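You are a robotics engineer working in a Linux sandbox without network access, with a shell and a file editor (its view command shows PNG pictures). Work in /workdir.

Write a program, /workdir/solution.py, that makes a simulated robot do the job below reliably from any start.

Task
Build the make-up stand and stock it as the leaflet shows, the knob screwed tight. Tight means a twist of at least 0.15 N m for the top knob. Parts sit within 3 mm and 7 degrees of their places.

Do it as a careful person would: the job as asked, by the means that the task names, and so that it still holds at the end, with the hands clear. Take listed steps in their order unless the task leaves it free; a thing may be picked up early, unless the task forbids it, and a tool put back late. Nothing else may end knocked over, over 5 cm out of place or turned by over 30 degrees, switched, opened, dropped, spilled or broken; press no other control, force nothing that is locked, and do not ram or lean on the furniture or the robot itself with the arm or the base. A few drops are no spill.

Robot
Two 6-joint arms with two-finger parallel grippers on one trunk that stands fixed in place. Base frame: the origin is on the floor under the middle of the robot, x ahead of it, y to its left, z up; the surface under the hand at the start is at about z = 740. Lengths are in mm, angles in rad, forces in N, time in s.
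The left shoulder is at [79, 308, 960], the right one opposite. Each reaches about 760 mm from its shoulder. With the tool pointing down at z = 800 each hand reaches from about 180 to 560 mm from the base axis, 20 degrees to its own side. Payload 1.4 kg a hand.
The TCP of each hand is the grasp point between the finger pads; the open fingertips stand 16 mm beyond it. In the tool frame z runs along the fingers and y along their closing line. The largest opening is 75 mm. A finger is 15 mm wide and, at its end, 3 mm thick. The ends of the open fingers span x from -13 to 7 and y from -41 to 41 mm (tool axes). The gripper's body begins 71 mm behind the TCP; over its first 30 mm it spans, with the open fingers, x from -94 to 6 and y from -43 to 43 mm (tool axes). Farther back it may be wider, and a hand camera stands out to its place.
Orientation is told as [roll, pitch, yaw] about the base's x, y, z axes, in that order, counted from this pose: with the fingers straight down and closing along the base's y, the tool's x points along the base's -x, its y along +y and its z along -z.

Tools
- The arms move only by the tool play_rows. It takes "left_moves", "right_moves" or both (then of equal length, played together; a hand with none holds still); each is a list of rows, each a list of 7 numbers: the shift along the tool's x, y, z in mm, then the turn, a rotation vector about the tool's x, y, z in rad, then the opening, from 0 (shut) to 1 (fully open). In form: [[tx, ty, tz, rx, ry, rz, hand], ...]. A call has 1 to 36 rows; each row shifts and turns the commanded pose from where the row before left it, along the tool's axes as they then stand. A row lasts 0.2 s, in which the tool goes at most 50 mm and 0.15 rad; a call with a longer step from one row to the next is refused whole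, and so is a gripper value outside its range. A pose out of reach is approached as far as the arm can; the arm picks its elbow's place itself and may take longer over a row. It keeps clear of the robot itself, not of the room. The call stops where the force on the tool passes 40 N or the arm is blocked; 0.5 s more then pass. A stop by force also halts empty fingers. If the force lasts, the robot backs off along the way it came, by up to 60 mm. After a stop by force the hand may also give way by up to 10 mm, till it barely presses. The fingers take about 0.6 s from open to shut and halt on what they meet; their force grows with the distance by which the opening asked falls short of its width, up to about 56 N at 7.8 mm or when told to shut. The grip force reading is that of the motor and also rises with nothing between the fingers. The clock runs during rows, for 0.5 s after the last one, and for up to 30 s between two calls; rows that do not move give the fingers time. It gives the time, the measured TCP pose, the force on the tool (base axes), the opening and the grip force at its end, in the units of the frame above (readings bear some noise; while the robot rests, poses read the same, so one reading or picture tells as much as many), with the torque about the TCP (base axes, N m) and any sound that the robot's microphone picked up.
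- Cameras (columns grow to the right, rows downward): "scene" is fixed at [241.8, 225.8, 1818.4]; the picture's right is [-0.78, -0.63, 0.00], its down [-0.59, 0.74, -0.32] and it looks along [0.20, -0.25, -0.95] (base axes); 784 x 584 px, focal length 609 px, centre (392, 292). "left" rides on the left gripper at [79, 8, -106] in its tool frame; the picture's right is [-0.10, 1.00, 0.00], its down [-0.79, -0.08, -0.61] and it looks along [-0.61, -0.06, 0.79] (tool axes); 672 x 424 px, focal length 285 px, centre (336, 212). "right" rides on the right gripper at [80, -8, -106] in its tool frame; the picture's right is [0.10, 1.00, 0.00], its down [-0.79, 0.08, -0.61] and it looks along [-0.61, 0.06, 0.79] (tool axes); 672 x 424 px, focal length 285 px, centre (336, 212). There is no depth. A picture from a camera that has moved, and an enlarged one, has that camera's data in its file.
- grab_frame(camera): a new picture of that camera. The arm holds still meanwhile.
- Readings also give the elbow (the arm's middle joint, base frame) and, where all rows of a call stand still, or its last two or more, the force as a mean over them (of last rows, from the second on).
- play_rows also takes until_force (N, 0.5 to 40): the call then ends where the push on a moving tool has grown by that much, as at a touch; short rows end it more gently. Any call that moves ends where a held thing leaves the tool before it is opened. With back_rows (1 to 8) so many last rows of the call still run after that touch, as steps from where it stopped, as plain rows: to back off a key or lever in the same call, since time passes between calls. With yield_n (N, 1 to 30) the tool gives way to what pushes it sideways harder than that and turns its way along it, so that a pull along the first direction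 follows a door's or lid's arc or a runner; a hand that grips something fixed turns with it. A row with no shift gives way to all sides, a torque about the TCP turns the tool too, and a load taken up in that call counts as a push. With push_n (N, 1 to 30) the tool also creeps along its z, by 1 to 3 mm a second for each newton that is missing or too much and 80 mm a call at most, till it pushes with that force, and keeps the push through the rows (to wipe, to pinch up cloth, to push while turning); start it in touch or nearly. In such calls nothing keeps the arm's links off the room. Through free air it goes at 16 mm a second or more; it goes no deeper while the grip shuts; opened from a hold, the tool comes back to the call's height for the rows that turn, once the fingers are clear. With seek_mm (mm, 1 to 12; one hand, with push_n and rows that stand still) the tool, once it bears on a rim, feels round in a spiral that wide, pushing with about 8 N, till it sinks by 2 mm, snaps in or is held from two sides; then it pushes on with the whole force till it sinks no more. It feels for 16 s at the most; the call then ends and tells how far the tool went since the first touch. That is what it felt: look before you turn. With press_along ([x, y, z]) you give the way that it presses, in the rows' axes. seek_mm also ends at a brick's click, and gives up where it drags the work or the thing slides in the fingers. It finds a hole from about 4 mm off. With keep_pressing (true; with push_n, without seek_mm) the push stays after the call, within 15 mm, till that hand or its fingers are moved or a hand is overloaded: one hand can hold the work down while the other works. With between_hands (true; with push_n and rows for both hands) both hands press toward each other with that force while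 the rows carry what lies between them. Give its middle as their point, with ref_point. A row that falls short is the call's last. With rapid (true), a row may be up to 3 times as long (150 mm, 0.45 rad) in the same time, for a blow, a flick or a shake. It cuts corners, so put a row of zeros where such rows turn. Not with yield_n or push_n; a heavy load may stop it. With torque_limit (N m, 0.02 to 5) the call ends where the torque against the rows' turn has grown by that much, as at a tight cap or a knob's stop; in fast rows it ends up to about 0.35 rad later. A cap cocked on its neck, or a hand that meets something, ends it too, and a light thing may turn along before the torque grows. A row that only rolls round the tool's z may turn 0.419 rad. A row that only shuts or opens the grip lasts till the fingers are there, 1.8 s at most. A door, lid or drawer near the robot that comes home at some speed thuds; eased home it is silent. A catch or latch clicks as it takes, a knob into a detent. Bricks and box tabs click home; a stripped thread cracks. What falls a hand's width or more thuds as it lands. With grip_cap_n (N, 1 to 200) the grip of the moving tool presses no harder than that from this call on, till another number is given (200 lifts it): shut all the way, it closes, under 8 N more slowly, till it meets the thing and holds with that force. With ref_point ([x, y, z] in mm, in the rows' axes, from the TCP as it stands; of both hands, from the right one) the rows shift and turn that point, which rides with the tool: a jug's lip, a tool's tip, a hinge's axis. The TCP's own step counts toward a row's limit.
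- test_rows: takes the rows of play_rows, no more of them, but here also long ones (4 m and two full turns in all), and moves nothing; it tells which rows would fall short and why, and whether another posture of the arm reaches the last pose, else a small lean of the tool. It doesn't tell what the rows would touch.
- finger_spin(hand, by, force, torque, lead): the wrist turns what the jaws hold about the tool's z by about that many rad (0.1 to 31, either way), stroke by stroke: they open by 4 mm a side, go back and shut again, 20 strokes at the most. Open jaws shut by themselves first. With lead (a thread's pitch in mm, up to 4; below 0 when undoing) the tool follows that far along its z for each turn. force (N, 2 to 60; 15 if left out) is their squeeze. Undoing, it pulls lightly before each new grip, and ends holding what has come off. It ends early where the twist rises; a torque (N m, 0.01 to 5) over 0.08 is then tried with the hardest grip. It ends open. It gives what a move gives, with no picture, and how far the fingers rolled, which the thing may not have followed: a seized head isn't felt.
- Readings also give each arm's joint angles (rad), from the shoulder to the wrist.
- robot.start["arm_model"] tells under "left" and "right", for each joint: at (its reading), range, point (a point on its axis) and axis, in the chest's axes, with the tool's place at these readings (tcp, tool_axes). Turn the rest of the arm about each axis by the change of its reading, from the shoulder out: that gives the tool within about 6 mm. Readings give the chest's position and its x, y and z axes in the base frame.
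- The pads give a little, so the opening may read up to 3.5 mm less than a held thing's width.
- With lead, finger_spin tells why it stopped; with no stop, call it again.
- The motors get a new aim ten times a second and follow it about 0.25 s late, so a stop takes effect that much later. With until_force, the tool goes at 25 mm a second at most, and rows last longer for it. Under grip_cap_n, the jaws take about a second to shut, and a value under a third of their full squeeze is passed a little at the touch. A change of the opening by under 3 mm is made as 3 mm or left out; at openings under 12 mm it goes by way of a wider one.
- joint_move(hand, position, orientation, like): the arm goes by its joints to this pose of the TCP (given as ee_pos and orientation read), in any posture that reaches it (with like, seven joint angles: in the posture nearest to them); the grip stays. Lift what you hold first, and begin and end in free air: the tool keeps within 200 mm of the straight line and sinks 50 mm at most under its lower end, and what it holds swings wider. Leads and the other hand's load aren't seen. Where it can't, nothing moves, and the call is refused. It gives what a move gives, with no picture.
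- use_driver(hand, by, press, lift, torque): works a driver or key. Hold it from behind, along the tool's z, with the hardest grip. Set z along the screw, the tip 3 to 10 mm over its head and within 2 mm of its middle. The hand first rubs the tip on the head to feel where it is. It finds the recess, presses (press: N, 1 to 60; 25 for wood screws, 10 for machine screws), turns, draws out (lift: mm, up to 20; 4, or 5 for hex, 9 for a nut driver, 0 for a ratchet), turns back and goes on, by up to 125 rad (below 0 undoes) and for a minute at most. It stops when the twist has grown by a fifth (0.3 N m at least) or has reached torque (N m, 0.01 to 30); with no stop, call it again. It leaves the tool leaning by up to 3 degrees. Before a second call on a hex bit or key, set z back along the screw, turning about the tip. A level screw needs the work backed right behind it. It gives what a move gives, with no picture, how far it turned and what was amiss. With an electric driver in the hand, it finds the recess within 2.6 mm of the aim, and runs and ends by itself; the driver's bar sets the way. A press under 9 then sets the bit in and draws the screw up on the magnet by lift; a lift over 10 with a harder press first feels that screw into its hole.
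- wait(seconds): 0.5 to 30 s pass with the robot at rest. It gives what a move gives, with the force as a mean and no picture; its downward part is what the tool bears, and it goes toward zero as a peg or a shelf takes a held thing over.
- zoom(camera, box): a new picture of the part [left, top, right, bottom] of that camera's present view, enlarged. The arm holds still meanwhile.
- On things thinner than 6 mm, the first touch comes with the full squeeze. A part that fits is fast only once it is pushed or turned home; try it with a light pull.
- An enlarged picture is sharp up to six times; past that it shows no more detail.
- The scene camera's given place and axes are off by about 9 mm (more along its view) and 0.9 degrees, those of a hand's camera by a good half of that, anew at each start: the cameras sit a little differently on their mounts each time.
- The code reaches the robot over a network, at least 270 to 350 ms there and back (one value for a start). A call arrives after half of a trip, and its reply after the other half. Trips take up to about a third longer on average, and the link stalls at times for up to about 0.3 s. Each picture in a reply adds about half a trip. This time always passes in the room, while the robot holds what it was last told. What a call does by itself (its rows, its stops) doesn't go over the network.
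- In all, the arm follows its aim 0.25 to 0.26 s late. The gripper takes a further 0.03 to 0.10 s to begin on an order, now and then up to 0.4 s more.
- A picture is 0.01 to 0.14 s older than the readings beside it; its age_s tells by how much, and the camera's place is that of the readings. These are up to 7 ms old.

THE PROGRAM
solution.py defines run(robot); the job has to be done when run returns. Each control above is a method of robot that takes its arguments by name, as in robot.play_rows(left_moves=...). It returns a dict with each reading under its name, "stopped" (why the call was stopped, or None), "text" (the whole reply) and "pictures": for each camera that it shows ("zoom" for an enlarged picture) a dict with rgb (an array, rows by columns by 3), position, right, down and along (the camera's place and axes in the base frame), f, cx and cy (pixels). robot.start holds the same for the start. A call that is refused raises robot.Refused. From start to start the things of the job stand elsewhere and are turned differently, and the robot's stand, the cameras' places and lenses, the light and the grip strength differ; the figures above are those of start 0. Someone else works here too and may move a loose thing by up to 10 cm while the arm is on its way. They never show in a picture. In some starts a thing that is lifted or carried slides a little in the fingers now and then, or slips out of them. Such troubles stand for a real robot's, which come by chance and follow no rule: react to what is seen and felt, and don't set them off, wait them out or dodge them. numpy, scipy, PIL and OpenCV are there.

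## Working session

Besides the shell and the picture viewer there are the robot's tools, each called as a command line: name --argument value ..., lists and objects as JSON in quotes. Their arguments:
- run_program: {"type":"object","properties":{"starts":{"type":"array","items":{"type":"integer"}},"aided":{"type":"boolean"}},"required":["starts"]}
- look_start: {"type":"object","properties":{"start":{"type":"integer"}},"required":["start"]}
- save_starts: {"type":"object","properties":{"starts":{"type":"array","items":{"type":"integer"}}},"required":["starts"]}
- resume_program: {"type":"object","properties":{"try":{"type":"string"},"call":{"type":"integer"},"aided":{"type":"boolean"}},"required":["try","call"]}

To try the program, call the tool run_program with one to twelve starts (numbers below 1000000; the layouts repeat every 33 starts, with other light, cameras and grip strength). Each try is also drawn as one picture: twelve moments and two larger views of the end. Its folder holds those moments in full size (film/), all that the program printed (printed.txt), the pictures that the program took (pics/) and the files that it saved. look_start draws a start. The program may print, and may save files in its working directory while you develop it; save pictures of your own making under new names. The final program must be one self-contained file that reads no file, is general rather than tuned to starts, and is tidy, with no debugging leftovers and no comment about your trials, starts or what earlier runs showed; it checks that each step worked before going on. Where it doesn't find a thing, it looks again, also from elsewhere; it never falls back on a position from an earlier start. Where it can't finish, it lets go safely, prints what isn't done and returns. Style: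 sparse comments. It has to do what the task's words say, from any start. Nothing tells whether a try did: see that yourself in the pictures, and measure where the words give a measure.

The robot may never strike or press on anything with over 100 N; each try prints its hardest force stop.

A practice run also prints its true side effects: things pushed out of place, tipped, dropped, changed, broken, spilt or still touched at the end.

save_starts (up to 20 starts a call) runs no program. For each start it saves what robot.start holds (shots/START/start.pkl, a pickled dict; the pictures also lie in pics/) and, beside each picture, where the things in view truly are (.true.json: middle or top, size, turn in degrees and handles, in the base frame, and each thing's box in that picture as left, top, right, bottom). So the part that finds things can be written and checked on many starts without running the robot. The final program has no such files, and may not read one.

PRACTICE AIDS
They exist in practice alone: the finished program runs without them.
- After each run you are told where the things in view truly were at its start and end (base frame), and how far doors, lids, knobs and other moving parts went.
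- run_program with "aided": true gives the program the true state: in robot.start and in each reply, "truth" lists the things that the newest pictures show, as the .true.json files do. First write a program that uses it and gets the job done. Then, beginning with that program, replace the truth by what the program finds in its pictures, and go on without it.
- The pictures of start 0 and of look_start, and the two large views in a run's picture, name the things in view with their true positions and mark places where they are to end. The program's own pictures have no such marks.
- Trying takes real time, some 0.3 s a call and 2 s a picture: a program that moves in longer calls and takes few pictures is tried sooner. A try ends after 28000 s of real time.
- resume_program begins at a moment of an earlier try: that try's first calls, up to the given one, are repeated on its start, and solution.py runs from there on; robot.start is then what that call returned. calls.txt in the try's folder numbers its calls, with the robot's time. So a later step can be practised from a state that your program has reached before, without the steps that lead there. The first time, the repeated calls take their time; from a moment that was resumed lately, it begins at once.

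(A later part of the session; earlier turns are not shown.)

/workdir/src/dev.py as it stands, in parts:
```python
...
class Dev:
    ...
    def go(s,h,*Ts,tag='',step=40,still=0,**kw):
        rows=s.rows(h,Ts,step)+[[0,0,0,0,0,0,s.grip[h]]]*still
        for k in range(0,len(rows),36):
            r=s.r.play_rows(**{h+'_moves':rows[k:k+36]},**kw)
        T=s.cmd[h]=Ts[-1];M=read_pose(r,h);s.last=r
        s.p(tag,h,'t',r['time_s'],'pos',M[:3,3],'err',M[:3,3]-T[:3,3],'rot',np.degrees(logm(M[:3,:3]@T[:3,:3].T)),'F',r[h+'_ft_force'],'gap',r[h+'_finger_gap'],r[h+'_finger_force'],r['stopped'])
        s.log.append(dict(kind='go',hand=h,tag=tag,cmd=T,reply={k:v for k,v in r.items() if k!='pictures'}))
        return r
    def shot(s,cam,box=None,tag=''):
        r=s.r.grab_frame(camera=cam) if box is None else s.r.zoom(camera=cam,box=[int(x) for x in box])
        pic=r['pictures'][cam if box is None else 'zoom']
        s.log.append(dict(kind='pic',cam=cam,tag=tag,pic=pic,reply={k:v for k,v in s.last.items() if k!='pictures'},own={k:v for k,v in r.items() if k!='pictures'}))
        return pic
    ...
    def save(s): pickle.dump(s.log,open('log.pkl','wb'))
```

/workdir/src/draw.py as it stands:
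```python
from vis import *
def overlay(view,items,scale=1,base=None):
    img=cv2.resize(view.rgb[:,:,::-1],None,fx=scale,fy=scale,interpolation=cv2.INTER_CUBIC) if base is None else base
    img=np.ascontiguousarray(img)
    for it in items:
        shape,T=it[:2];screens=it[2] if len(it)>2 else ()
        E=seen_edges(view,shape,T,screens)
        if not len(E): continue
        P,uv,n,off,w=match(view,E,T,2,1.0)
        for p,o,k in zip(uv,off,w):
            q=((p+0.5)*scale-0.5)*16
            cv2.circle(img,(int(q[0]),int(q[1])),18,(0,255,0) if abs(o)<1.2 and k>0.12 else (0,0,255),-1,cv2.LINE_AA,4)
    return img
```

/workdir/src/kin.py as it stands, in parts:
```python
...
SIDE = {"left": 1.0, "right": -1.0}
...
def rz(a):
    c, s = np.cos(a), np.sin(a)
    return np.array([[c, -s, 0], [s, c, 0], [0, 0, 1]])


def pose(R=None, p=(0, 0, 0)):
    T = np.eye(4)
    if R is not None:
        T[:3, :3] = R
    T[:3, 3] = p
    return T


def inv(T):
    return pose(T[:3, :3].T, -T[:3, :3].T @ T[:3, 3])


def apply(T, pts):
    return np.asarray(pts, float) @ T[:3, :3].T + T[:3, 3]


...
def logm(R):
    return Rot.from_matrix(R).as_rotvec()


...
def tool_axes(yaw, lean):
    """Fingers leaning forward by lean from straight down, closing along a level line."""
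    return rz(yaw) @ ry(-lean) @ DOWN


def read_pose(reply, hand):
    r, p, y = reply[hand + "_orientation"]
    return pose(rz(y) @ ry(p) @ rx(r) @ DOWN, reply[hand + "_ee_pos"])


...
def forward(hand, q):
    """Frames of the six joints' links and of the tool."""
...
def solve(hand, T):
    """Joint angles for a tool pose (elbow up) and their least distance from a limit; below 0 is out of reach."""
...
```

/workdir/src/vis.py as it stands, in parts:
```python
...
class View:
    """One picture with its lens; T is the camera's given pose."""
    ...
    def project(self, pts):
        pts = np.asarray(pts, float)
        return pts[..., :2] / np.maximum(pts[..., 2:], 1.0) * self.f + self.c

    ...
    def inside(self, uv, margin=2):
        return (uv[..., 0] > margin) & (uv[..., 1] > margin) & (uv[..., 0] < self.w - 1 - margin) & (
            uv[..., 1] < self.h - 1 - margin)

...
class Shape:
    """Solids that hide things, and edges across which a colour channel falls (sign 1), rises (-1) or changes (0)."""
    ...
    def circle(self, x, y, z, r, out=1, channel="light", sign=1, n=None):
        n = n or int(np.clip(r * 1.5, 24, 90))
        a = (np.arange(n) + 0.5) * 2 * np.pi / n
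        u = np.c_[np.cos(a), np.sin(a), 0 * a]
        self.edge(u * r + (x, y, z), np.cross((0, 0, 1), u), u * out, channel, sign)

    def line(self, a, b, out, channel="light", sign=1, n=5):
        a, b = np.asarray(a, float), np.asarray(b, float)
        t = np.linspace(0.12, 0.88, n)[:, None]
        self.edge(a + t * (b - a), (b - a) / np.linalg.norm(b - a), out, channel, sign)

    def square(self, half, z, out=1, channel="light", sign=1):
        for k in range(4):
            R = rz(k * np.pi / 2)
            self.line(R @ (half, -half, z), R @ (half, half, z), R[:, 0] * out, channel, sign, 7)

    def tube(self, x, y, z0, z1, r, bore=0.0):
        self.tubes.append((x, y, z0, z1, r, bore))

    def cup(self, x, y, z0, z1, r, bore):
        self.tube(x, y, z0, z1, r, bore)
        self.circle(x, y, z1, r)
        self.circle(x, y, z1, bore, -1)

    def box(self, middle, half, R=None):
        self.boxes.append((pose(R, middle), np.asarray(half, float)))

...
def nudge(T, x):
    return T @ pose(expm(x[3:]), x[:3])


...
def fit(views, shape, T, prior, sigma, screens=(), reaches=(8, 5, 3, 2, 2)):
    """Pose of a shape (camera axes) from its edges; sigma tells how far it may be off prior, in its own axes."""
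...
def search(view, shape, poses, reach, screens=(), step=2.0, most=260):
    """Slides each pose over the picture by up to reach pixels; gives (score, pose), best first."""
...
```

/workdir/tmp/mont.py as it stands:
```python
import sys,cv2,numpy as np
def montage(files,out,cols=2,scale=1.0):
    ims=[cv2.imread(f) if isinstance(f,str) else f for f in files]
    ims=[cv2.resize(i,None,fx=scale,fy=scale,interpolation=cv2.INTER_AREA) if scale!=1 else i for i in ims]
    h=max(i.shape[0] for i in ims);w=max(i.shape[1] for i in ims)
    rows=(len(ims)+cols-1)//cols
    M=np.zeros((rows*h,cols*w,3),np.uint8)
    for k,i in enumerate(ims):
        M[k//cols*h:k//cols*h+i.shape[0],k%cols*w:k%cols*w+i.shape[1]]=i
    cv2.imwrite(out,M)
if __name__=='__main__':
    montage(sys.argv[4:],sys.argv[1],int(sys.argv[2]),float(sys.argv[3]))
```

View /workdir/tmp/a.png

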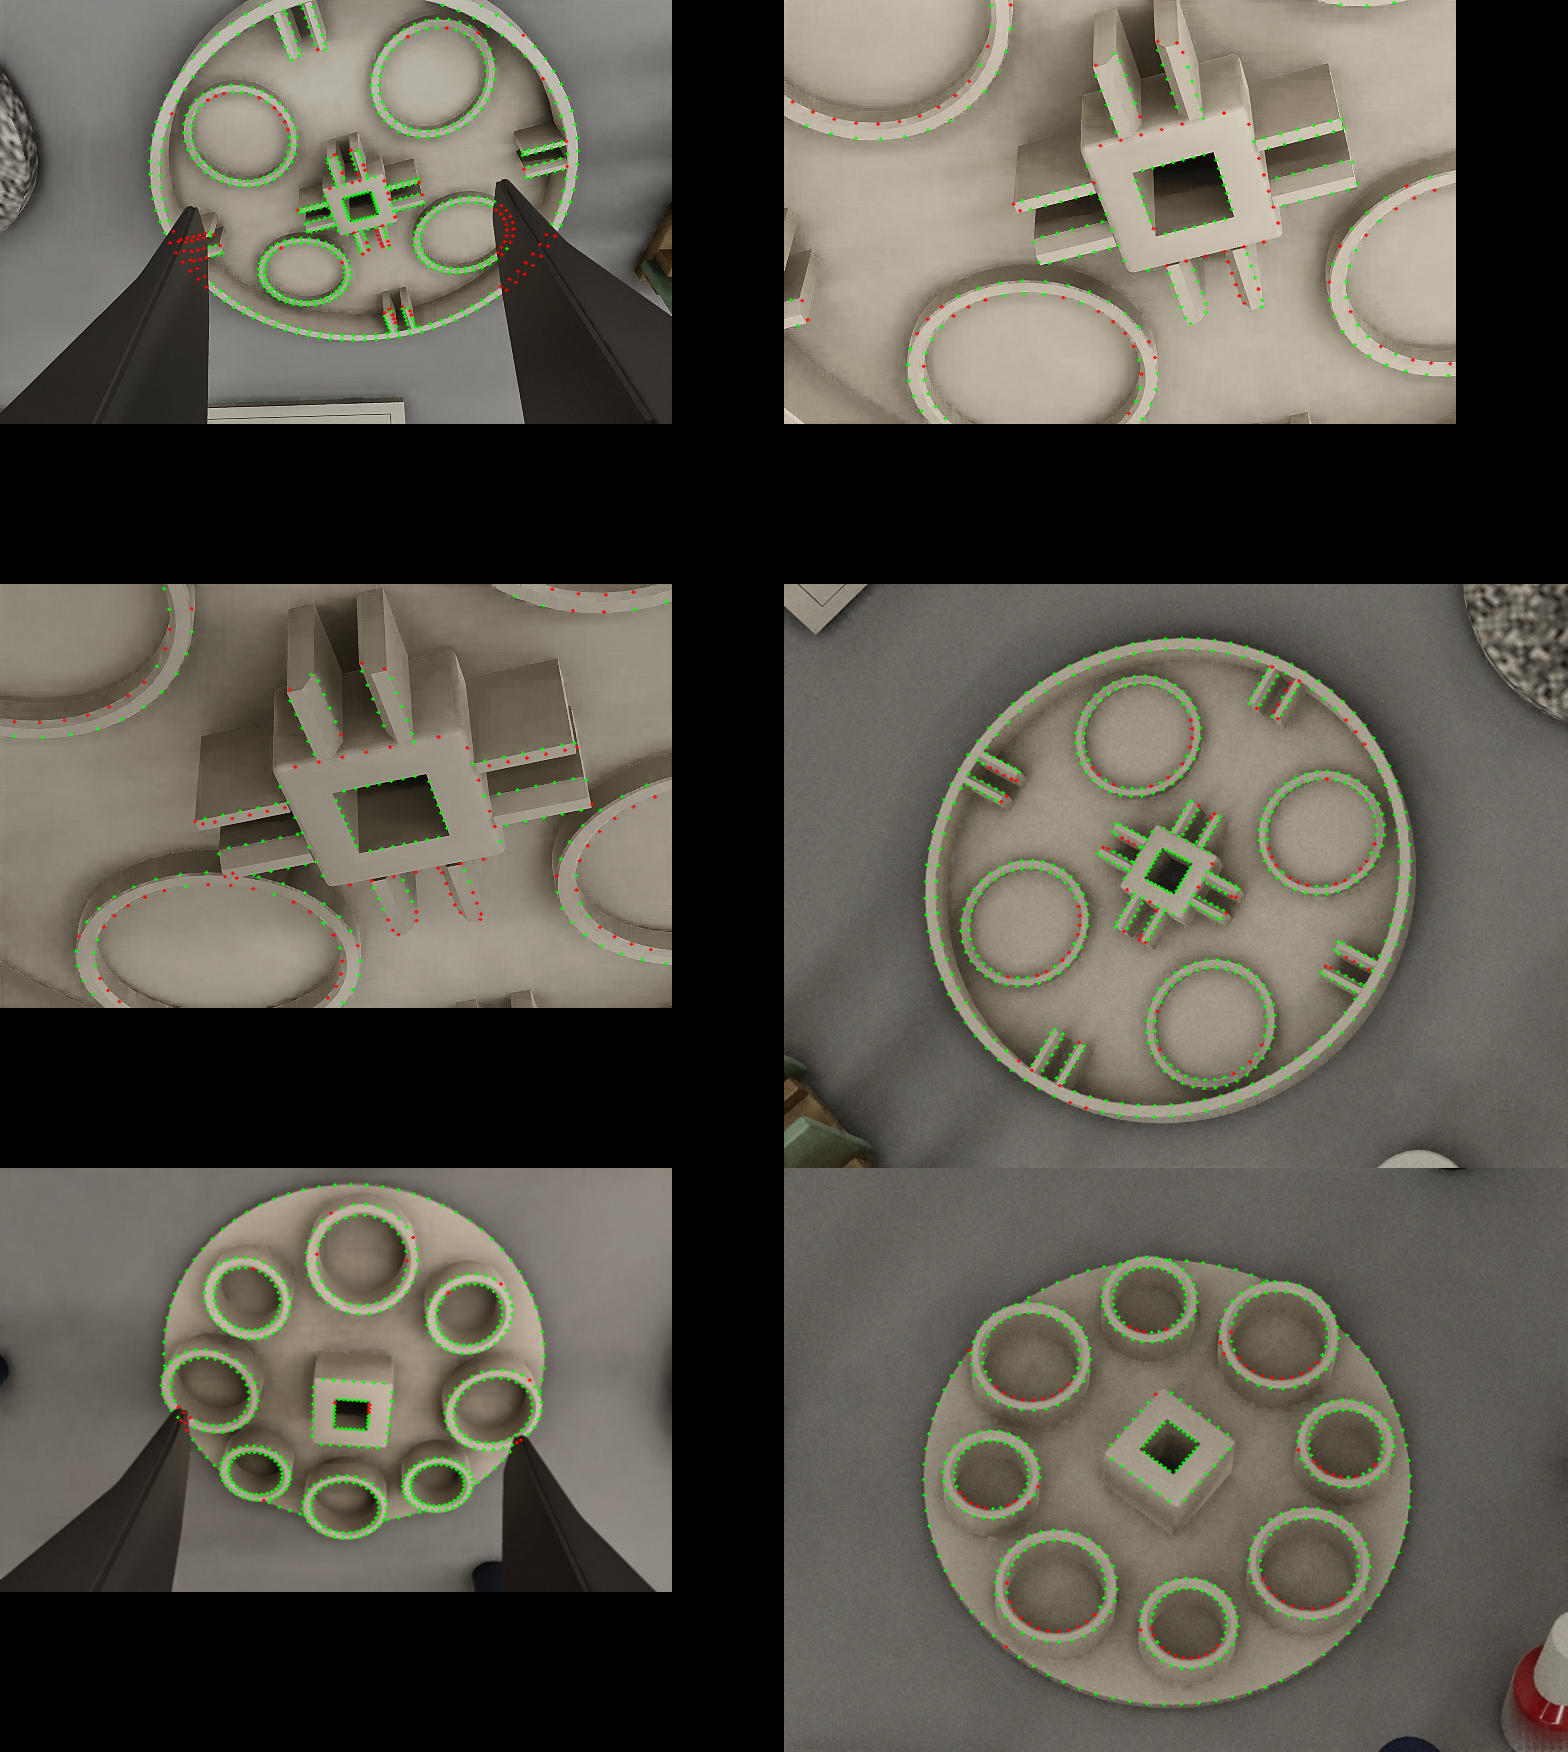

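```bash
cd /workdir
cat > solution.py <<'EOF'
import sys;sys.path.insert(0,'/workdir/src')
from dev import *
def plan():
    rng=np.random.default_rng(0);D=np.radians;out=[]
    for h,tgts in(('left',[(543,198,755),(543,198,755),(520,-185,755)]),('right',[(520,-185,755),(520,-185,755),(543,198,755)])):
        L=[]
        while len(L)<16:
            t=np.array(tgts[0] if len(L)<12 else tgts[2])
            head=np.arctan2(t[1]-300*SIDE[h],t[0]-60)
            R=tool_axes(head+rng.uniform(-1.6,1.6),rng.uniform(-.3,.7))
            cam=np.array([79,0,-106.]);v=np.array([rng.uniform(-.75,-.35),rng.uniform(-.15,.15),.8]);v/=np.linalg.norm(v)
            p=t-R@(cam+v*rng.uniform(220,380));T=pose(R,p)
            if solve(h,T)[1]>.1 and p[2]>900 and (R@cam+p)[2]>930: L.append(T)
        out.append((h,sorted(L[:12],key=lambda T:np.arctan2(T[1,0],-T[0,0]))+L[12:]))
    return out
def run(robot):
    d=Dev(robot);D=np.radians;rng=np.random.default_rng(1)
    for h in SIDE:
        home=d.cmd[h]
        for g in(1,.667,.333,0):
            d.grip[h]=g;d.go(h,home,still=4,tag='fing');d.shot(h)
            if g in(1,0): d.shot(h,[216,130,456,282])
        d.grip[h]=1
    h='left';T=pose(tool_axes(0,D(10)),(480,198,830))
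    d.go(h,T);pic=d.shot(h);box=d.box(pic,(543,190,750),95)
    for ax,ds in((0,[2,2,2,-1,-1,-1,-1,-1]),(1,[2,2,2,-1,-1,-1,-1,-1]),(2,[2,2,-1,-1,-1,-1]),(5,[2,2,-.7,-.7,-.7,-.7])):
        for x in ds:
            T=T.copy()
            if ax<3: T[ax,3]+=x
            else: T[:3,:3]=rz(D(x))@T[:3,:3]
            d.go(h,T,tag='fine');d.shot(h,box)
    d.go(h,pose(tool_axes(0,D(10)),(480,198,920)))
    for h,L in plan():
        for T in L:
            d.go(h,T,tag='wide',still=1);d.shot(h)
        d.go(h,pose(tool_axes(0,0),(300,400*SIDE[h],960)))
    d.save()
EOF
python3 -c "
from solution import *
for h,L in plan(): print(np.array([T[:3,3] for T in L]).round().T)"
```

```text
[[ 448.  487.  404.  385.  397.  445.  457.  383.  402.  523.  522.  515.  391.  437.  341.  429.]
 [ 100.   72.  165.  209.  232.  244.  257.  233.  232.  376.  285.  266.  -82.   -2. -135.  -48.]
 [ 939.  919.  909.  909.  926.  929.  939.  917.  912.  925.  915.  924.  904.  901.  923.  905.]]
[[ 466.  443.  364.  411.  344.  377.  455.  343.  364.  447.  394.  406.  403.  410.  469.  456.]
 [-303. -234. -269. -303. -221. -184. -154. -140. -127. -221.  -29. -118.   83.   98.   26.   38.]
 [ 904.  941.  918.  902.  905.  914.  914.  918.  903.  937.  901.  905.  903.  935.  908.  921.]]
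```

run_program --starts '[0]'

```text
start 0: the program ran to its end; ended at 154 s after 145 calls; force stops 0; side effects: none; picture: runs/006_start0/film.png
truly, at the start (base frame, mm): large tier middle [543.0, 198.0, 750.0], turned 12.0 degrees; small tier middle [520.0, -185.0, 753.0], turned -90.0 degrees; divider panel middle [490.0, 382.0, 786.0], turned -97.0 degrees; night cream jar middle [361.0, 344.0, 759.0], turned -86.0 degrees; nail varnish bottle middle [347.0, 53.0, 774.0], turned 119.0 degrees; navy lipstick middle [416.0, -269.0, 776.0], turned -115.0 degrees; divider panel middle [528.0, 377.0, 786.0], turned -97.0 degrees; night cream jar middle [360.0, -74.0, 759.0], turned 33.0 degrees; nail varnish bottle middle [385.0, -196.0, 774.0], turned 22.0 degrees; navy lipstick middle [524.0, -332.0, 776.0], turned -1.0 degrees; divider panel middle [565.0, 372.0, 786.0], turned -97.0 degrees; night cream jar middle [361.0, 141.0, 759.0], turned -1.0 degrees; nail varnish bottle middle [624.0, -293.0, 774.0], turned 109.0 degrees; navy lipstick middle [396.0, -133.0, 776.0], turned -31.0 degrees; divider panel middle [603.0, 367.0, 786.0], turned -97.0 degrees; night cream jar middle [392.0, 230.0, 759.0], turned 29.0 degrees
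truly, at the end (base frame, mm): large tier middle [543.0, 198.0, 750.0], turned 12.0 degrees; small tier middle [520.0, -185.0, 753.0], turned -90.0 degrees; divider panel middle [490.0, 382.0, 786.0], turned -97.0 degrees; night cream jar middle [361.0, 344.0, 759.0], turned -86.0 degrees; nail varnish bottle middle [347.0, 53.0, 774.0], turned 119.0 degrees; navy lipstick middle [416.0, -269.0, 776.0], turned -115.0 degrees; divider panel middle [528.0, 377.0, 786.0], turned -97.0 degrees; night cream jar middle [360.0, -74.0, 759.0], turned 33.0 degrees; nail varnish bottle middle [385.0, -196.0, 774.0], turned 22.0 degrees; navy lipstick middle [524.0, -332.0, 776.0], turned -1.0 degrees; divider panel middle [565.0, 372.0, 786.0], turned -97.0 degrees; night cream jar middle [361.0, 141.0, 759.0], turned -1.0 degrees; nail varnish bottle middle [624.0, -293.0, 774.0], turned 109.0 degrees; navy lipstick middle [396.0, -133.0, 776.0], turned -31.0 degrees; divider panel middle [603.0, 367.0, 786.0], turned -97.0 degrees; night cream jar middle [392.0, 230.0, 759.0], turned 29.0 degrees
```

```bash
cd /workdir; cat > src/shapes.py <<'EOF'
from vis import *


def make_large_tier():
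    s = Shape()
    s.tube(0, 0, 0, 4, 88)
    s.tube(0, 0, 0, 20, 88, 84)
    s.circle(0, 0, 20, 88)
    s.circle(0, 0, 20, 84, -1)
    s.box((0, 0, 10), (13, 13, 10))
    s.square(12.8, 20.3)
    s.square(6.4, 20.3, -1)
    for k in range(4):
        R = rz(k * np.pi / 2)
        x, y, _ = R @ rz(np.pi / 4) @ (56, 0, 0)
        s.cup(x, y, 0, 9, 23.1, 20.15)
        for a, b in ((13, 26.2), (67.7, 84)):
            for side in (-1, 1):
                s.box(R @ ((a + b) / 2, side * 4.7, 9), ((b - a) / 2, 1.8, 9), R)
                s.line(R @ (a, side * 6.6, 20.4), R @ (b, side * 6.6, 20.4), R[:, 1] * side, n=4)
                s.line(R @ (a, side * 2.9, 17.9), R @ (b, side * 2.9, 17.9), -R[:, 1] * side, n=4)
    return s


def make_small_tier():
    s = Shape()
    s.tube(0, 0, 0, 4, 73)
    s.circle(0, 0, 4, 73)
    s.box((0, 0, 13), (14, 14, 13))
    s.square(13.9, 26)
    s.square(6.3, 26, -1)
    for k in range(8):
        x, y, _ = rz(k * np.pi / 4) @ (53, 0, 0)
        s.cup(x, y, 0, 17.5, *((14.3, 11.0) if k % 2 else (17.85, 14.5)))
    return s


LARGE, SMALL = make_large_tier(), make_small_tier()
EOF
cat > tmp/c2.py <<'EOF'
from shapecal import *
from shapes import *
log=pickle.load(open('/workdir/runs/006_start0/log.pkl','rb'))
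WL=pose(rz(np.radians(12)),(543,198,740));WS=pose(rz(np.radians(-90)),(520,-185,740))
obs=[];tag=None
for e in log:
    if e['kind']=='go': tag=e['tag'];cmd=e['cmd'];continue
    if tag not in('fine','wide'): continue
    v=View(e['pic']);h=e['cam']
    for s,W in((LARGE,WL),(SMALL,WS)):
        T0=inv(v.T)@W
        if T0[2,3]<50 or not v.inside(v.project(T0[:3,3]),60) or T0[2,3]>420: continue
        cands=[]
        for dz in(-12,0,12):
          for a in(-4,0,4):
            T=T0@pose(rz(np.radians(a)));T[:3,3]*=1+dz/np.linalg.norm(T[:3,3]);cands.append(T)
        sc,T=search(v,s,cands,60 if tag=='fine' else 36,step=3 if tag=='fine' else 2)[0]
        T,q,n,C=fit([v],s,T,T,[20,20,20,.1,.1,.1],reaches=(8,6,5,4,3,2,2))
        if q>.55: obs.append(dict(hand=h,tag=tag,T=T,which=int(s is SMALL),C=C,q=q,cam=v.T,read=read_pose(e['reply'],h),joints=np.delete(e['reply'][h+'_joint angles'],2),cmd=cmd))
pickle.dump(obs,open('obs006.pkl','wb'))
print(len(obs),[sum(o['tag']=='wide' and o['hand']==h for o in obs) for h in SIDE])
for o in obs:
    if o['tag']!='fine': continue
    M=inv(o['read'])@o['cam'];Tt=WL@inv(o['T'])@inv(M)
    q=solve('left',o['read'])[0];qt=solve('left',Tt)[0]
    print(o['cmd'][:3,3],o['read'][:3,3],'true-read',Tt[:3,3]-o['read'][:3,3],np.degrees(qt-q))
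EOF
cd tmp; time python3 c2.py
```

```text
63 [16, 19]
[482. 198. 830.] [480.1 197.2 831.6] true-read [ 4.15 -9.1  -2.08] [ 0.78 -1.19  2.61 -4.29 -0.41  0.99]
[484. 198. 830.] [483.5 197.1 831.7] true-read [ 4.16 -9.73 -1.88] [ 0.85 -1.14  2.5  -4.2  -0.42  0.96]
[486. 198. 830.] [485.  197.1 830.8] true-read [  4.07 -10.08  -1.99] [ 0.91 -1.18  2.59 -4.3  -0.38  0.99]
[485. 198. 830.] [484.4 196.7 830.6] true-read [ 4.42 -9.48 -2.23] [ 0.83 -1.07  2.46 -4.22 -0.37  0.98]
[484. 198. 830.] [484.1 196.8 830.5] true-read [ 4.4  -9.48 -2.32] [ 0.83 -1.04  2.42 -4.18 -0.39  0.96]
[483. 198. 830.] [482.  196.5 829.2] true-read [ 4.25 -8.83 -2.76] [ 0.74 -1.06  2.55 -4.29 -0.4   0.99]
[482. 198. 830.] [479.5 197.3 828.3] true-read [ 4.19 -9.11 -3.03] [ 0.79 -0.97  2.44 -4.2  -0.4   0.98]
[481. 198. 830.] [479.  197.2 828.4] true-read [ 4.28 -8.88 -3.  ] [ 0.76 -0.97  2.43 -4.2  -0.4   0.97]
[481. 200. 830.] [478.7 199.5 828.4] true-read [  3.95 -10.19  -3.17] [ 0.94 -0.96  2.47 -4.24 -0.37  1.04]
[481. 202. 830.] [478.7 200.8 828.5] true-read [  3.9  -10.06  -2.95] [ 0.93 -0.99  2.46 -4.21 -0.39  1.02]
[481. 204. 830.] [478.4 203.  828.6] true-read [  3.78 -10.14  -2.79] [ 0.94 -1.02  2.47 -4.17 -0.4   1.05]
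[481. 203. 830.] [477.9 202.6 828.7] true-read [ 4.11 -9.45 -2.87] [ 0.85 -1.    2.46 -4.21 -0.38  1.04]
[481. 202. 830.] [477.9 201.7 828.8] true-read [ 4.21 -8.62 -3.11] [ 0.73 -1.    2.52 -4.27 -0.42  1.01]
[481. 201. 830.] [477.9 200.9 829. ] true-read [ 4.36 -8.01 -3.01] [ 0.65 -1.01  2.5  -4.24 -0.4   1.  ]
[481. 200. 830.] [477.8 200.5 829. ] true-read [ 4.53 -7.26 -2.55] [ 0.55 -1.08  2.51 -4.21 -0.4   0.95]
[481. 199. 830.] [478.2 199.1 829.3] true-read [ 4.6  -7.74 -2.45] [ 0.6  -1.06  2.46 -4.2  -0.4   0.99]
[481. 199. 832.] [479.3 198.7 830.3] true-read [ 4.33 -7.83 -2.56] [ 0.62 -1.07  2.51 -4.2  -0.39  1.  ]
[481. 199. 834.] [480.2 197.7 831.2] true-read [ 4.57 -7.76 -2.75] [ 0.61 -1.01  2.46 -4.2  -0.38  0.99]
[481. 199. 833.] [479.6 198.  831.4] true-read [ 4.8  -7.74 -2.66] [ 0.6  -0.96  2.35 -4.14 -0.39  0.97]
[481. 199. 832.] [479.5 198.  831.3] true-read [ 4.78 -7.81 -2.47] [ 0.61 -0.99  2.37 -4.15 -0.39  0.97]
[481. 199. 831.] [479.4 197.9 831.1] true-read [ 4.89 -7.79 -2.31] [ 0.61 -1.01  2.36 -4.15 -0.38  0.97]
[481. 199. 830.] [479.2 198.5 830.8] true-read [ 4.77 -8.32 -2.1 ] [ 0.68 -1.05  2.38 -4.15 -0.38  0.97]
[481. 199. 830.] [478.2 198.8 829.8] true-read [ 4.54 -8.67 -2.45] [ 0.72 -1.02  2.4  -4.18 -0.42  0.93]
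[481. 199. 830.] [479.8 198.6 830.4] true-read [ 4.67 -9.23 -1.95] [ 0.78 -1.04  2.33 -4.13 -0.44  0.9 ]
[481. 199. 830.] [479.4 198.2 830.3] true-read [ 4.6  -8.83 -2.49] [ 0.74 -1.01  2.41 -4.2  -0.41  0.99]
[481. 199. 830.] [479.3 198.3 830.2] true-read [ 4.69 -8.8  -2.38] [ 0.74 -1.    2.35 -4.15 -0.39  1.03]
[481. 199. 830.] [479.2 198.  830.1] true-read [ 4.8  -8.23 -2.34] [ 0.66 -1.01  2.37 -4.16 -0.39  1.05]
[481. 199. 830.] [479.3 198.1 830.2] true-read [ 4.66 -7.72 -2.12] [ 0.61 -1.09  2.45 -4.17 -0.34  1.06]
real	0m16.923s
user	0m13.769s
sys	0m2.234s
```

```bash
cd /workdir/tmp; cat > c3.py <<'EOF'
from shapecal import *
obs=[o for o in pickle.load(open('obs006.pkl','rb')) if o['tag']=='wide']
W=[pose(rz(np.radians(12)),(543,198,740)),pose(rz(np.radians(-90)),(520,-185,740))]
def grav(h,q):
    F=forward(h,q);s=SIDE[h]
    ax=[F[0][:3,2]*-s,F[1][:3,1],F[2][:3,1],F[3][:3,1],F[4][:3,2]*s,F[5][:3,0]*-s]
    m=[(1,1.2,(0,0,130)),(2,1.0,(120,0,55)),(3,.45,(55,0,0)),(4,.4,(35,0,0)),(5,.6,(75,0,0))]
    t=np.zeros(6)
    for k,kg,c in m:
        p=apply(F[k],c)
        for j in range(k+1): t[j]+=np.cross(p-F[j][:3,3],(0,0,-9.81*kg))@ax[j]/1000
    return t
for mode in(0,1,2):
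    def res(x,show=False):
        out=[]
        Ws=[W[i]@pose(rz(x[3*i+2]*.01),(x[3*i],x[3*i+1],0)) for i in(0,1)]
        for i,o in enumerate(obs):
            y=x[6+18*(o['hand']=='right'):][:18];h=o['hand']
            q=solve(h,o['read'])[0];dq=np.radians(y[:6]+(y[12:18]*grav(h,q) if mode else 0))
            if mode==2: dq[0]+=np.radians(x[42+i])
            M=nudge(inv(o['read'])@o['cam'],y[6:12]*[1,1,1,.01,.01,.01])
            A=forward(h,q+dq)[-1];B=Ws[o['which']]@inv(o['T'])@inv(M)
            r=np.r_[B[:3,3]-A[:3,3],np.degrees(logm(B[:3,:3]@A[:3,:3].T))]
            if show: print(h[0],o['which'],np.degrees(q).round(0),r,np.degrees(solve(h,B)[0]-q-dq),x[42+i].round(2))
            out.append(r/[.5,.5,.5,.1,.1,.1])
        res.r=np.array(out)*[.5,.5,.5,.1,.1,.1]
        return np.r_[np.ravel(out),x[:6]/.5,x[6:42]/np.tile([3]*6+[5,5,5,1,1,1]+[1]*6,2),x[42:]/.2]
    r=least_squares(res,np.zeros(42+len(obs)),loss='soft_l1');res(r.x,False)
    print(mode,'rms',np.sqrt((res.r**2).mean(0)),'med',np.median(np.abs(res.r),0));print(r.x[:6]);print(r.x[6:42].reshape(2,18))
res(r.x,True)
print(grav('left',np.array([0,.6,1.2,1.2,1.57,0])))
EOF
time python3 c3.py
```

```text
0 rms [0.7  1.11 1.92 0.56 0.35 0.2 ] med [0.44 0.53 1.17 0.31 0.14 0.09]
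[  5.31 -12.53  -2.97  10.42  -1.15  -2.78]
[[ 1.11 -0.16  0.32 -2.96 -0.53 -0.24 -5.49  1.98  5.21  0.16  0.01  0.13 -0.    0.   -0.    0.    0.   -0.  ]
 [-1.11  0.06  0.8   0.38  1.75  2.64  2.28 -3.01 -0.93 -0.   -0.12  0.07  0.    0.    0.    0.    0.    0.  ]]
1 rms [0.75 1.06 1.42 0.4  0.31 0.19] med [0.51 0.69 0.7  0.21 0.15 0.09]
[  2.75 -13.27  -3.13  10.64  -4.08  -2.91]
[[ 1.27 -2.23 -2.63 -2.57 -0.61 -0.13 -5.98 -0.13  7.63  0.19  0.19  0.4  -0.    0.15  0.65 -0.17  1.84  0.  ]
 [-0.99 -1.99 -0.74  0.74  1.86  2.83  2.16 -5.02  2.2   0.01 -0.1   0.07  0.    0.12  0.43  0.38  1.96  0.  ]]
2 rms [0.75 0.61 1.4  0.41 0.32 0.13] med [0.35 0.22 0.67 0.22 0.18 0.04]
[  2.61 -12.66  -3.03   9.47  -3.63  -2.7 ]
[[ 1.19 -2.5  -2.51 -2.54 -0.63 -0.15 -6.18 -0.53  8.11  0.24  0.23  0.4   0.    0.16  0.64 -0.08  1.46  0.  ]
 [-0.91 -1.92 -1.2   0.89  1.78  2.8   2.31 -5.3   3.1   0.08 -0.2  -0.01 -0.    0.11  0.48  0.5   0.77 -0.  ]]
l 0 [18. 40. 62. 79. 81. 81.] [-1.    0.73 -1.81 -0.06 -0.29 -0.02] [-0.03 -0.67  1.51 -1.13  0.03 -0.06] -0.12
l 0 [ 30.  50.  45.  80. 110.  75.] [-1.74  0.05 -0.25 -0.13 -0.47  0.06] [ 0.15 -1.37  2.58 -1.61  0.16  0.2 ] 0.07
l 0 [ 25.  16. 102.  49. 110.  54.] [-0.79  0.02 -0.76  0.05 -0.03  0.03] [ 0.08 -0.1   0.31 -0.18  0.08  0.1 ] 0.05
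l 0 [12. 26. 89. 67. 90. 26.] [-0.26 -0.04 -0.19 -0.11  0.08  0.04] [-0.04  0.01  0.05 -0.   -0.13 -0.  ] -0.05
l 0 [ 12.   8. 108.  45.  96.  19.] [ 0.59 -0.11  0.44 -0.23  0.28  0.  ] [-0.15  0.29 -0.48  0.4  -0.32 -0.04] -0.0
l 0 [ 8. 26. 83. 60. 92.  9.] [ 0.3  -0.11  0.68 -0.12 -0.12 -0.  ] [-0.03 -0.07 -0.04 -0.03 -0.1  -0.01] 0.1
l 0 [ 6. 31. 74. 66. 91.  2.] [ 0.34 -0.27  0.54 -0.06 -0.18  0.03] [ 0.02 -0.1   0.04 -0.12 -0.02  0.06] 0.12
l 0 [ 12.   1. 119.  35.  90.   1.] [ 0.53  0.25  0.9  -0.    0.48 -0.08] [-0.14  0.42 -0.77  0.82 -0.2  -0.14] -0.03
l 0 [ 12.  20.  95.  57.  88. -20.] [-0.01 -0.22  0.41  0.1   0.31  0.13] [ 0.04  0.29 -0.49  0.52  0.05  0.16] -0.15
l 0 [ -9.  48.  48.  81.  78. -76.] [-0.08  0.09  1.33  0.05 -0.11 -0.02] [-0.   -0.14 -0.05  0.08  0.03 -0.03] -0.06
l 0 [  5.  48.  50.  80.  84. -68.] [-0.76 -0.08  0.67 -0.27 -0.09  0.01] [-0.07 -0.41  0.56 -0.26 -0.27 -0.05] 0.13
l 0 [  7.  47.  50.  80.  85. -66.] [-0.34  0.09 -0.57 -0.2   0.12 -0.02] [-0.08 -0.01  0.13 -0.03 -0.23 -0.09] 0.01
l 1 [48. 37. 74. 42. 86. -7.] [ 0.12  0.07 -0.23  0.07 -0.21 -0.15] [ 0.04 -0.06  0.16 -0.17  0.13 -0.19] 0.19
l 1 [ 38.  38.  74.  46.  84. -14.] [-0.15  0.24 -0.63  0.09 -0.19 -0.  ] [ 0.06 -0.13  0.38 -0.34  0.2  -0.03] -0.11
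l 1 [ 60.  42.  62.  50. 103.  25.] [-0.02 -0.52 -1.41  0.24 -0.45  0.11] [ 0.22  0.13  0.15 -0.28  0.61  0.04] 0.01
l 1 [ 43.  47.  55.  57.  83. -19.] [-0.14  0.05 -0.18  0.12 -0.3   0.06] [ 0.11 -0.23  0.47 -0.38  0.34  0.04] -0.15
r 1 [  7.  37.  74.  71.  93. -65.] [ 0.2   0.6   0.56 -0.02 -0.17 -0.21] [ 0.08 -0.07 -0.03 -0.05  0.02  0.29] 0.08
r 1 [ 15.  36.  67.  78.  92. -43.] [ 1.2  -0.23 -0.42  0.06  0.21  0.16] [-0.1   0.47 -0.65  0.35 -0.1  -0.26] 0.05
r 1 [  8.  12. 105.  58.  87. -34.] [-0.66 -0.15 -2.35  0.34  0.08 -0.  ] [-0.2   0.01  0.52 -0.49 -0.36 -0.17] -0.13
r 1 [  0.  18. 101.  52.  84. -33.] [-1.17  0.11 -1.69  0.58 -0.06 -0.03] [-0.27 -0.2   0.64 -0.48 -0.61 -0.15] -0.04
r 1 [ 16.  -8. 132.  28.  93.   5.] [ 0.02  1.64 -2.9   0.56 -0.57 -0.14] [ 0.12 -0.23  1.08 -1.52 -0.22  0.42] 0.03
r 0 [18. 29. 84. 71. 89. 12.] [ 0.41 -0.02  3.61 -0.46  0.34 -0.  ] [ 0.12  0.41 -1.34  1.39  0.33  0.15] -0.14
r 1 [18. 29. 84. 71. 89. 12.] [ 0.35 -1.72 -0.6   0.6  -0.33  0.37] [-0.41 -0.48  0.75 -0.78 -0.42 -0.81] -0.15
r 0 [19. 44. 58. 76. 90. 16.] [-0.54 -0.59  2.78 -0.22  0.22  0.06] [ 0.01  0.18 -0.9   1.    0.14 -0.05] -0.09
r 1 [19. 44. 58. 76. 90. 16.] [ 0.08 -0.36  0.1   0.41  0.01  0.1 ] [-0.18 -0.16  0.24 -0.21 -0.4  -0.27] -0.08
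r 1 [ 34.  -0. 121.  37. 107.  34.] [-0.02 -1.08 -0.11  0.92 -0.19  0.38] [-0.63 -0.79  0.89 -0.99 -1.01 -0.72] 0.05
r 0 [26. 26. 90. 63. 91. 32.] [ 0.11  0.44  1.86 -0.51  0.14 -0.03] [ 0.23  0.29 -0.84  0.9   0.4   0.25] 0.18
r 1 [26. 26. 90. 63. 91. 32.] [-1.01  0.59 -3.35 -0.34 -1.19 -0.2 ] [ 0.49 -0.86  1.85 -1.87  0.82  0.68] 0.34
r 1 [10. 36. 66. 75. 91. 17.] [ 0.13  0.1   0.09  0.2  -0.08 -0.01] [-0.06 -0.08  0.11 -0.13 -0.18 -0.05] 0.03
r 1 [ 39.  36.  73.  69. 104.  84.] [ 2.53  0.18  0.76 -0.25  0.44  0.33] [-0.22  0.99 -1.78  1.13 -0.08 -0.57] 0.44
r 1 [25. 28. 86. 65. 99. 77.] [ 0.53  1.8  -0.89  0.02 -0.12 -0.1 ] [ 0.22  0.2  -0.1  -0.16  0.03  0.32] 0.02
r 0 [48. 55. 40. 68. 98. 26.] [-0.6  -0.05  0.48 -0.54 -0.01 -0.08] [ 0.17  0.62 -1.3   1.09  0.42  0.16] 0.1
r 0 [49. 53. 38. 67. 94. 10.] [-0.05 -0.2  -1.05 -0.72  0.07  0.01] [ 0.14  1.07 -1.83  1.34  0.45 -0.03] -0.11
r 0 [ 37.  51.  47.  62.  76. -35.] [ 0.91  0.26  1.17 -1.09 -0.04 -0.  ] [ 0.28  1.42 -2.99  2.17  0.96 -0.01] -0.16
r 0 [ 39.  47.  53.  58.  83. -16.] [ 0.83  0.49  0.45 -0.9   0.08 -0.02] [ 0.21  1.25 -2.42  1.8   0.69 -0.01] -0.08
[ 0.    9.52  5.08  0.22  0.   -0.  ]
real	1m22.899s
user	1m28.312s
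sys	0m0.136s
```

```bash
cd /workdir
cd tmp; cat > c4.py <<'EOF'
from shapecal import *
log=pickle.load(open('/workdir/runs/006_start0/log.pkl','rb'))
ims=[]
for e in log:
    if e['kind']=='go': tag=e['tag'];continue
    if tag=='fing' and e['cam']=='left':
        im=(255*(e['pic']['rgb'][:,:,::-1]/255.)**.55).astype(np.uint8).copy();ims.append(im);print(e['reply']['left_finger_gap'],e['pic']['f'],e['pic']['cx'],e['pic']['cy'])
montage(ims,'a.png',2)
EOF
python3 c4.py
```

```text
74.9 284.6 336.0 212.0
74.9 793.9 336.0 228.7
50.0 284.6 336.0 212.0
24.8 284.6 336.0 212.0
0.0 284.6 336.0 212.0
0.0 793.9 336.0 228.7
```

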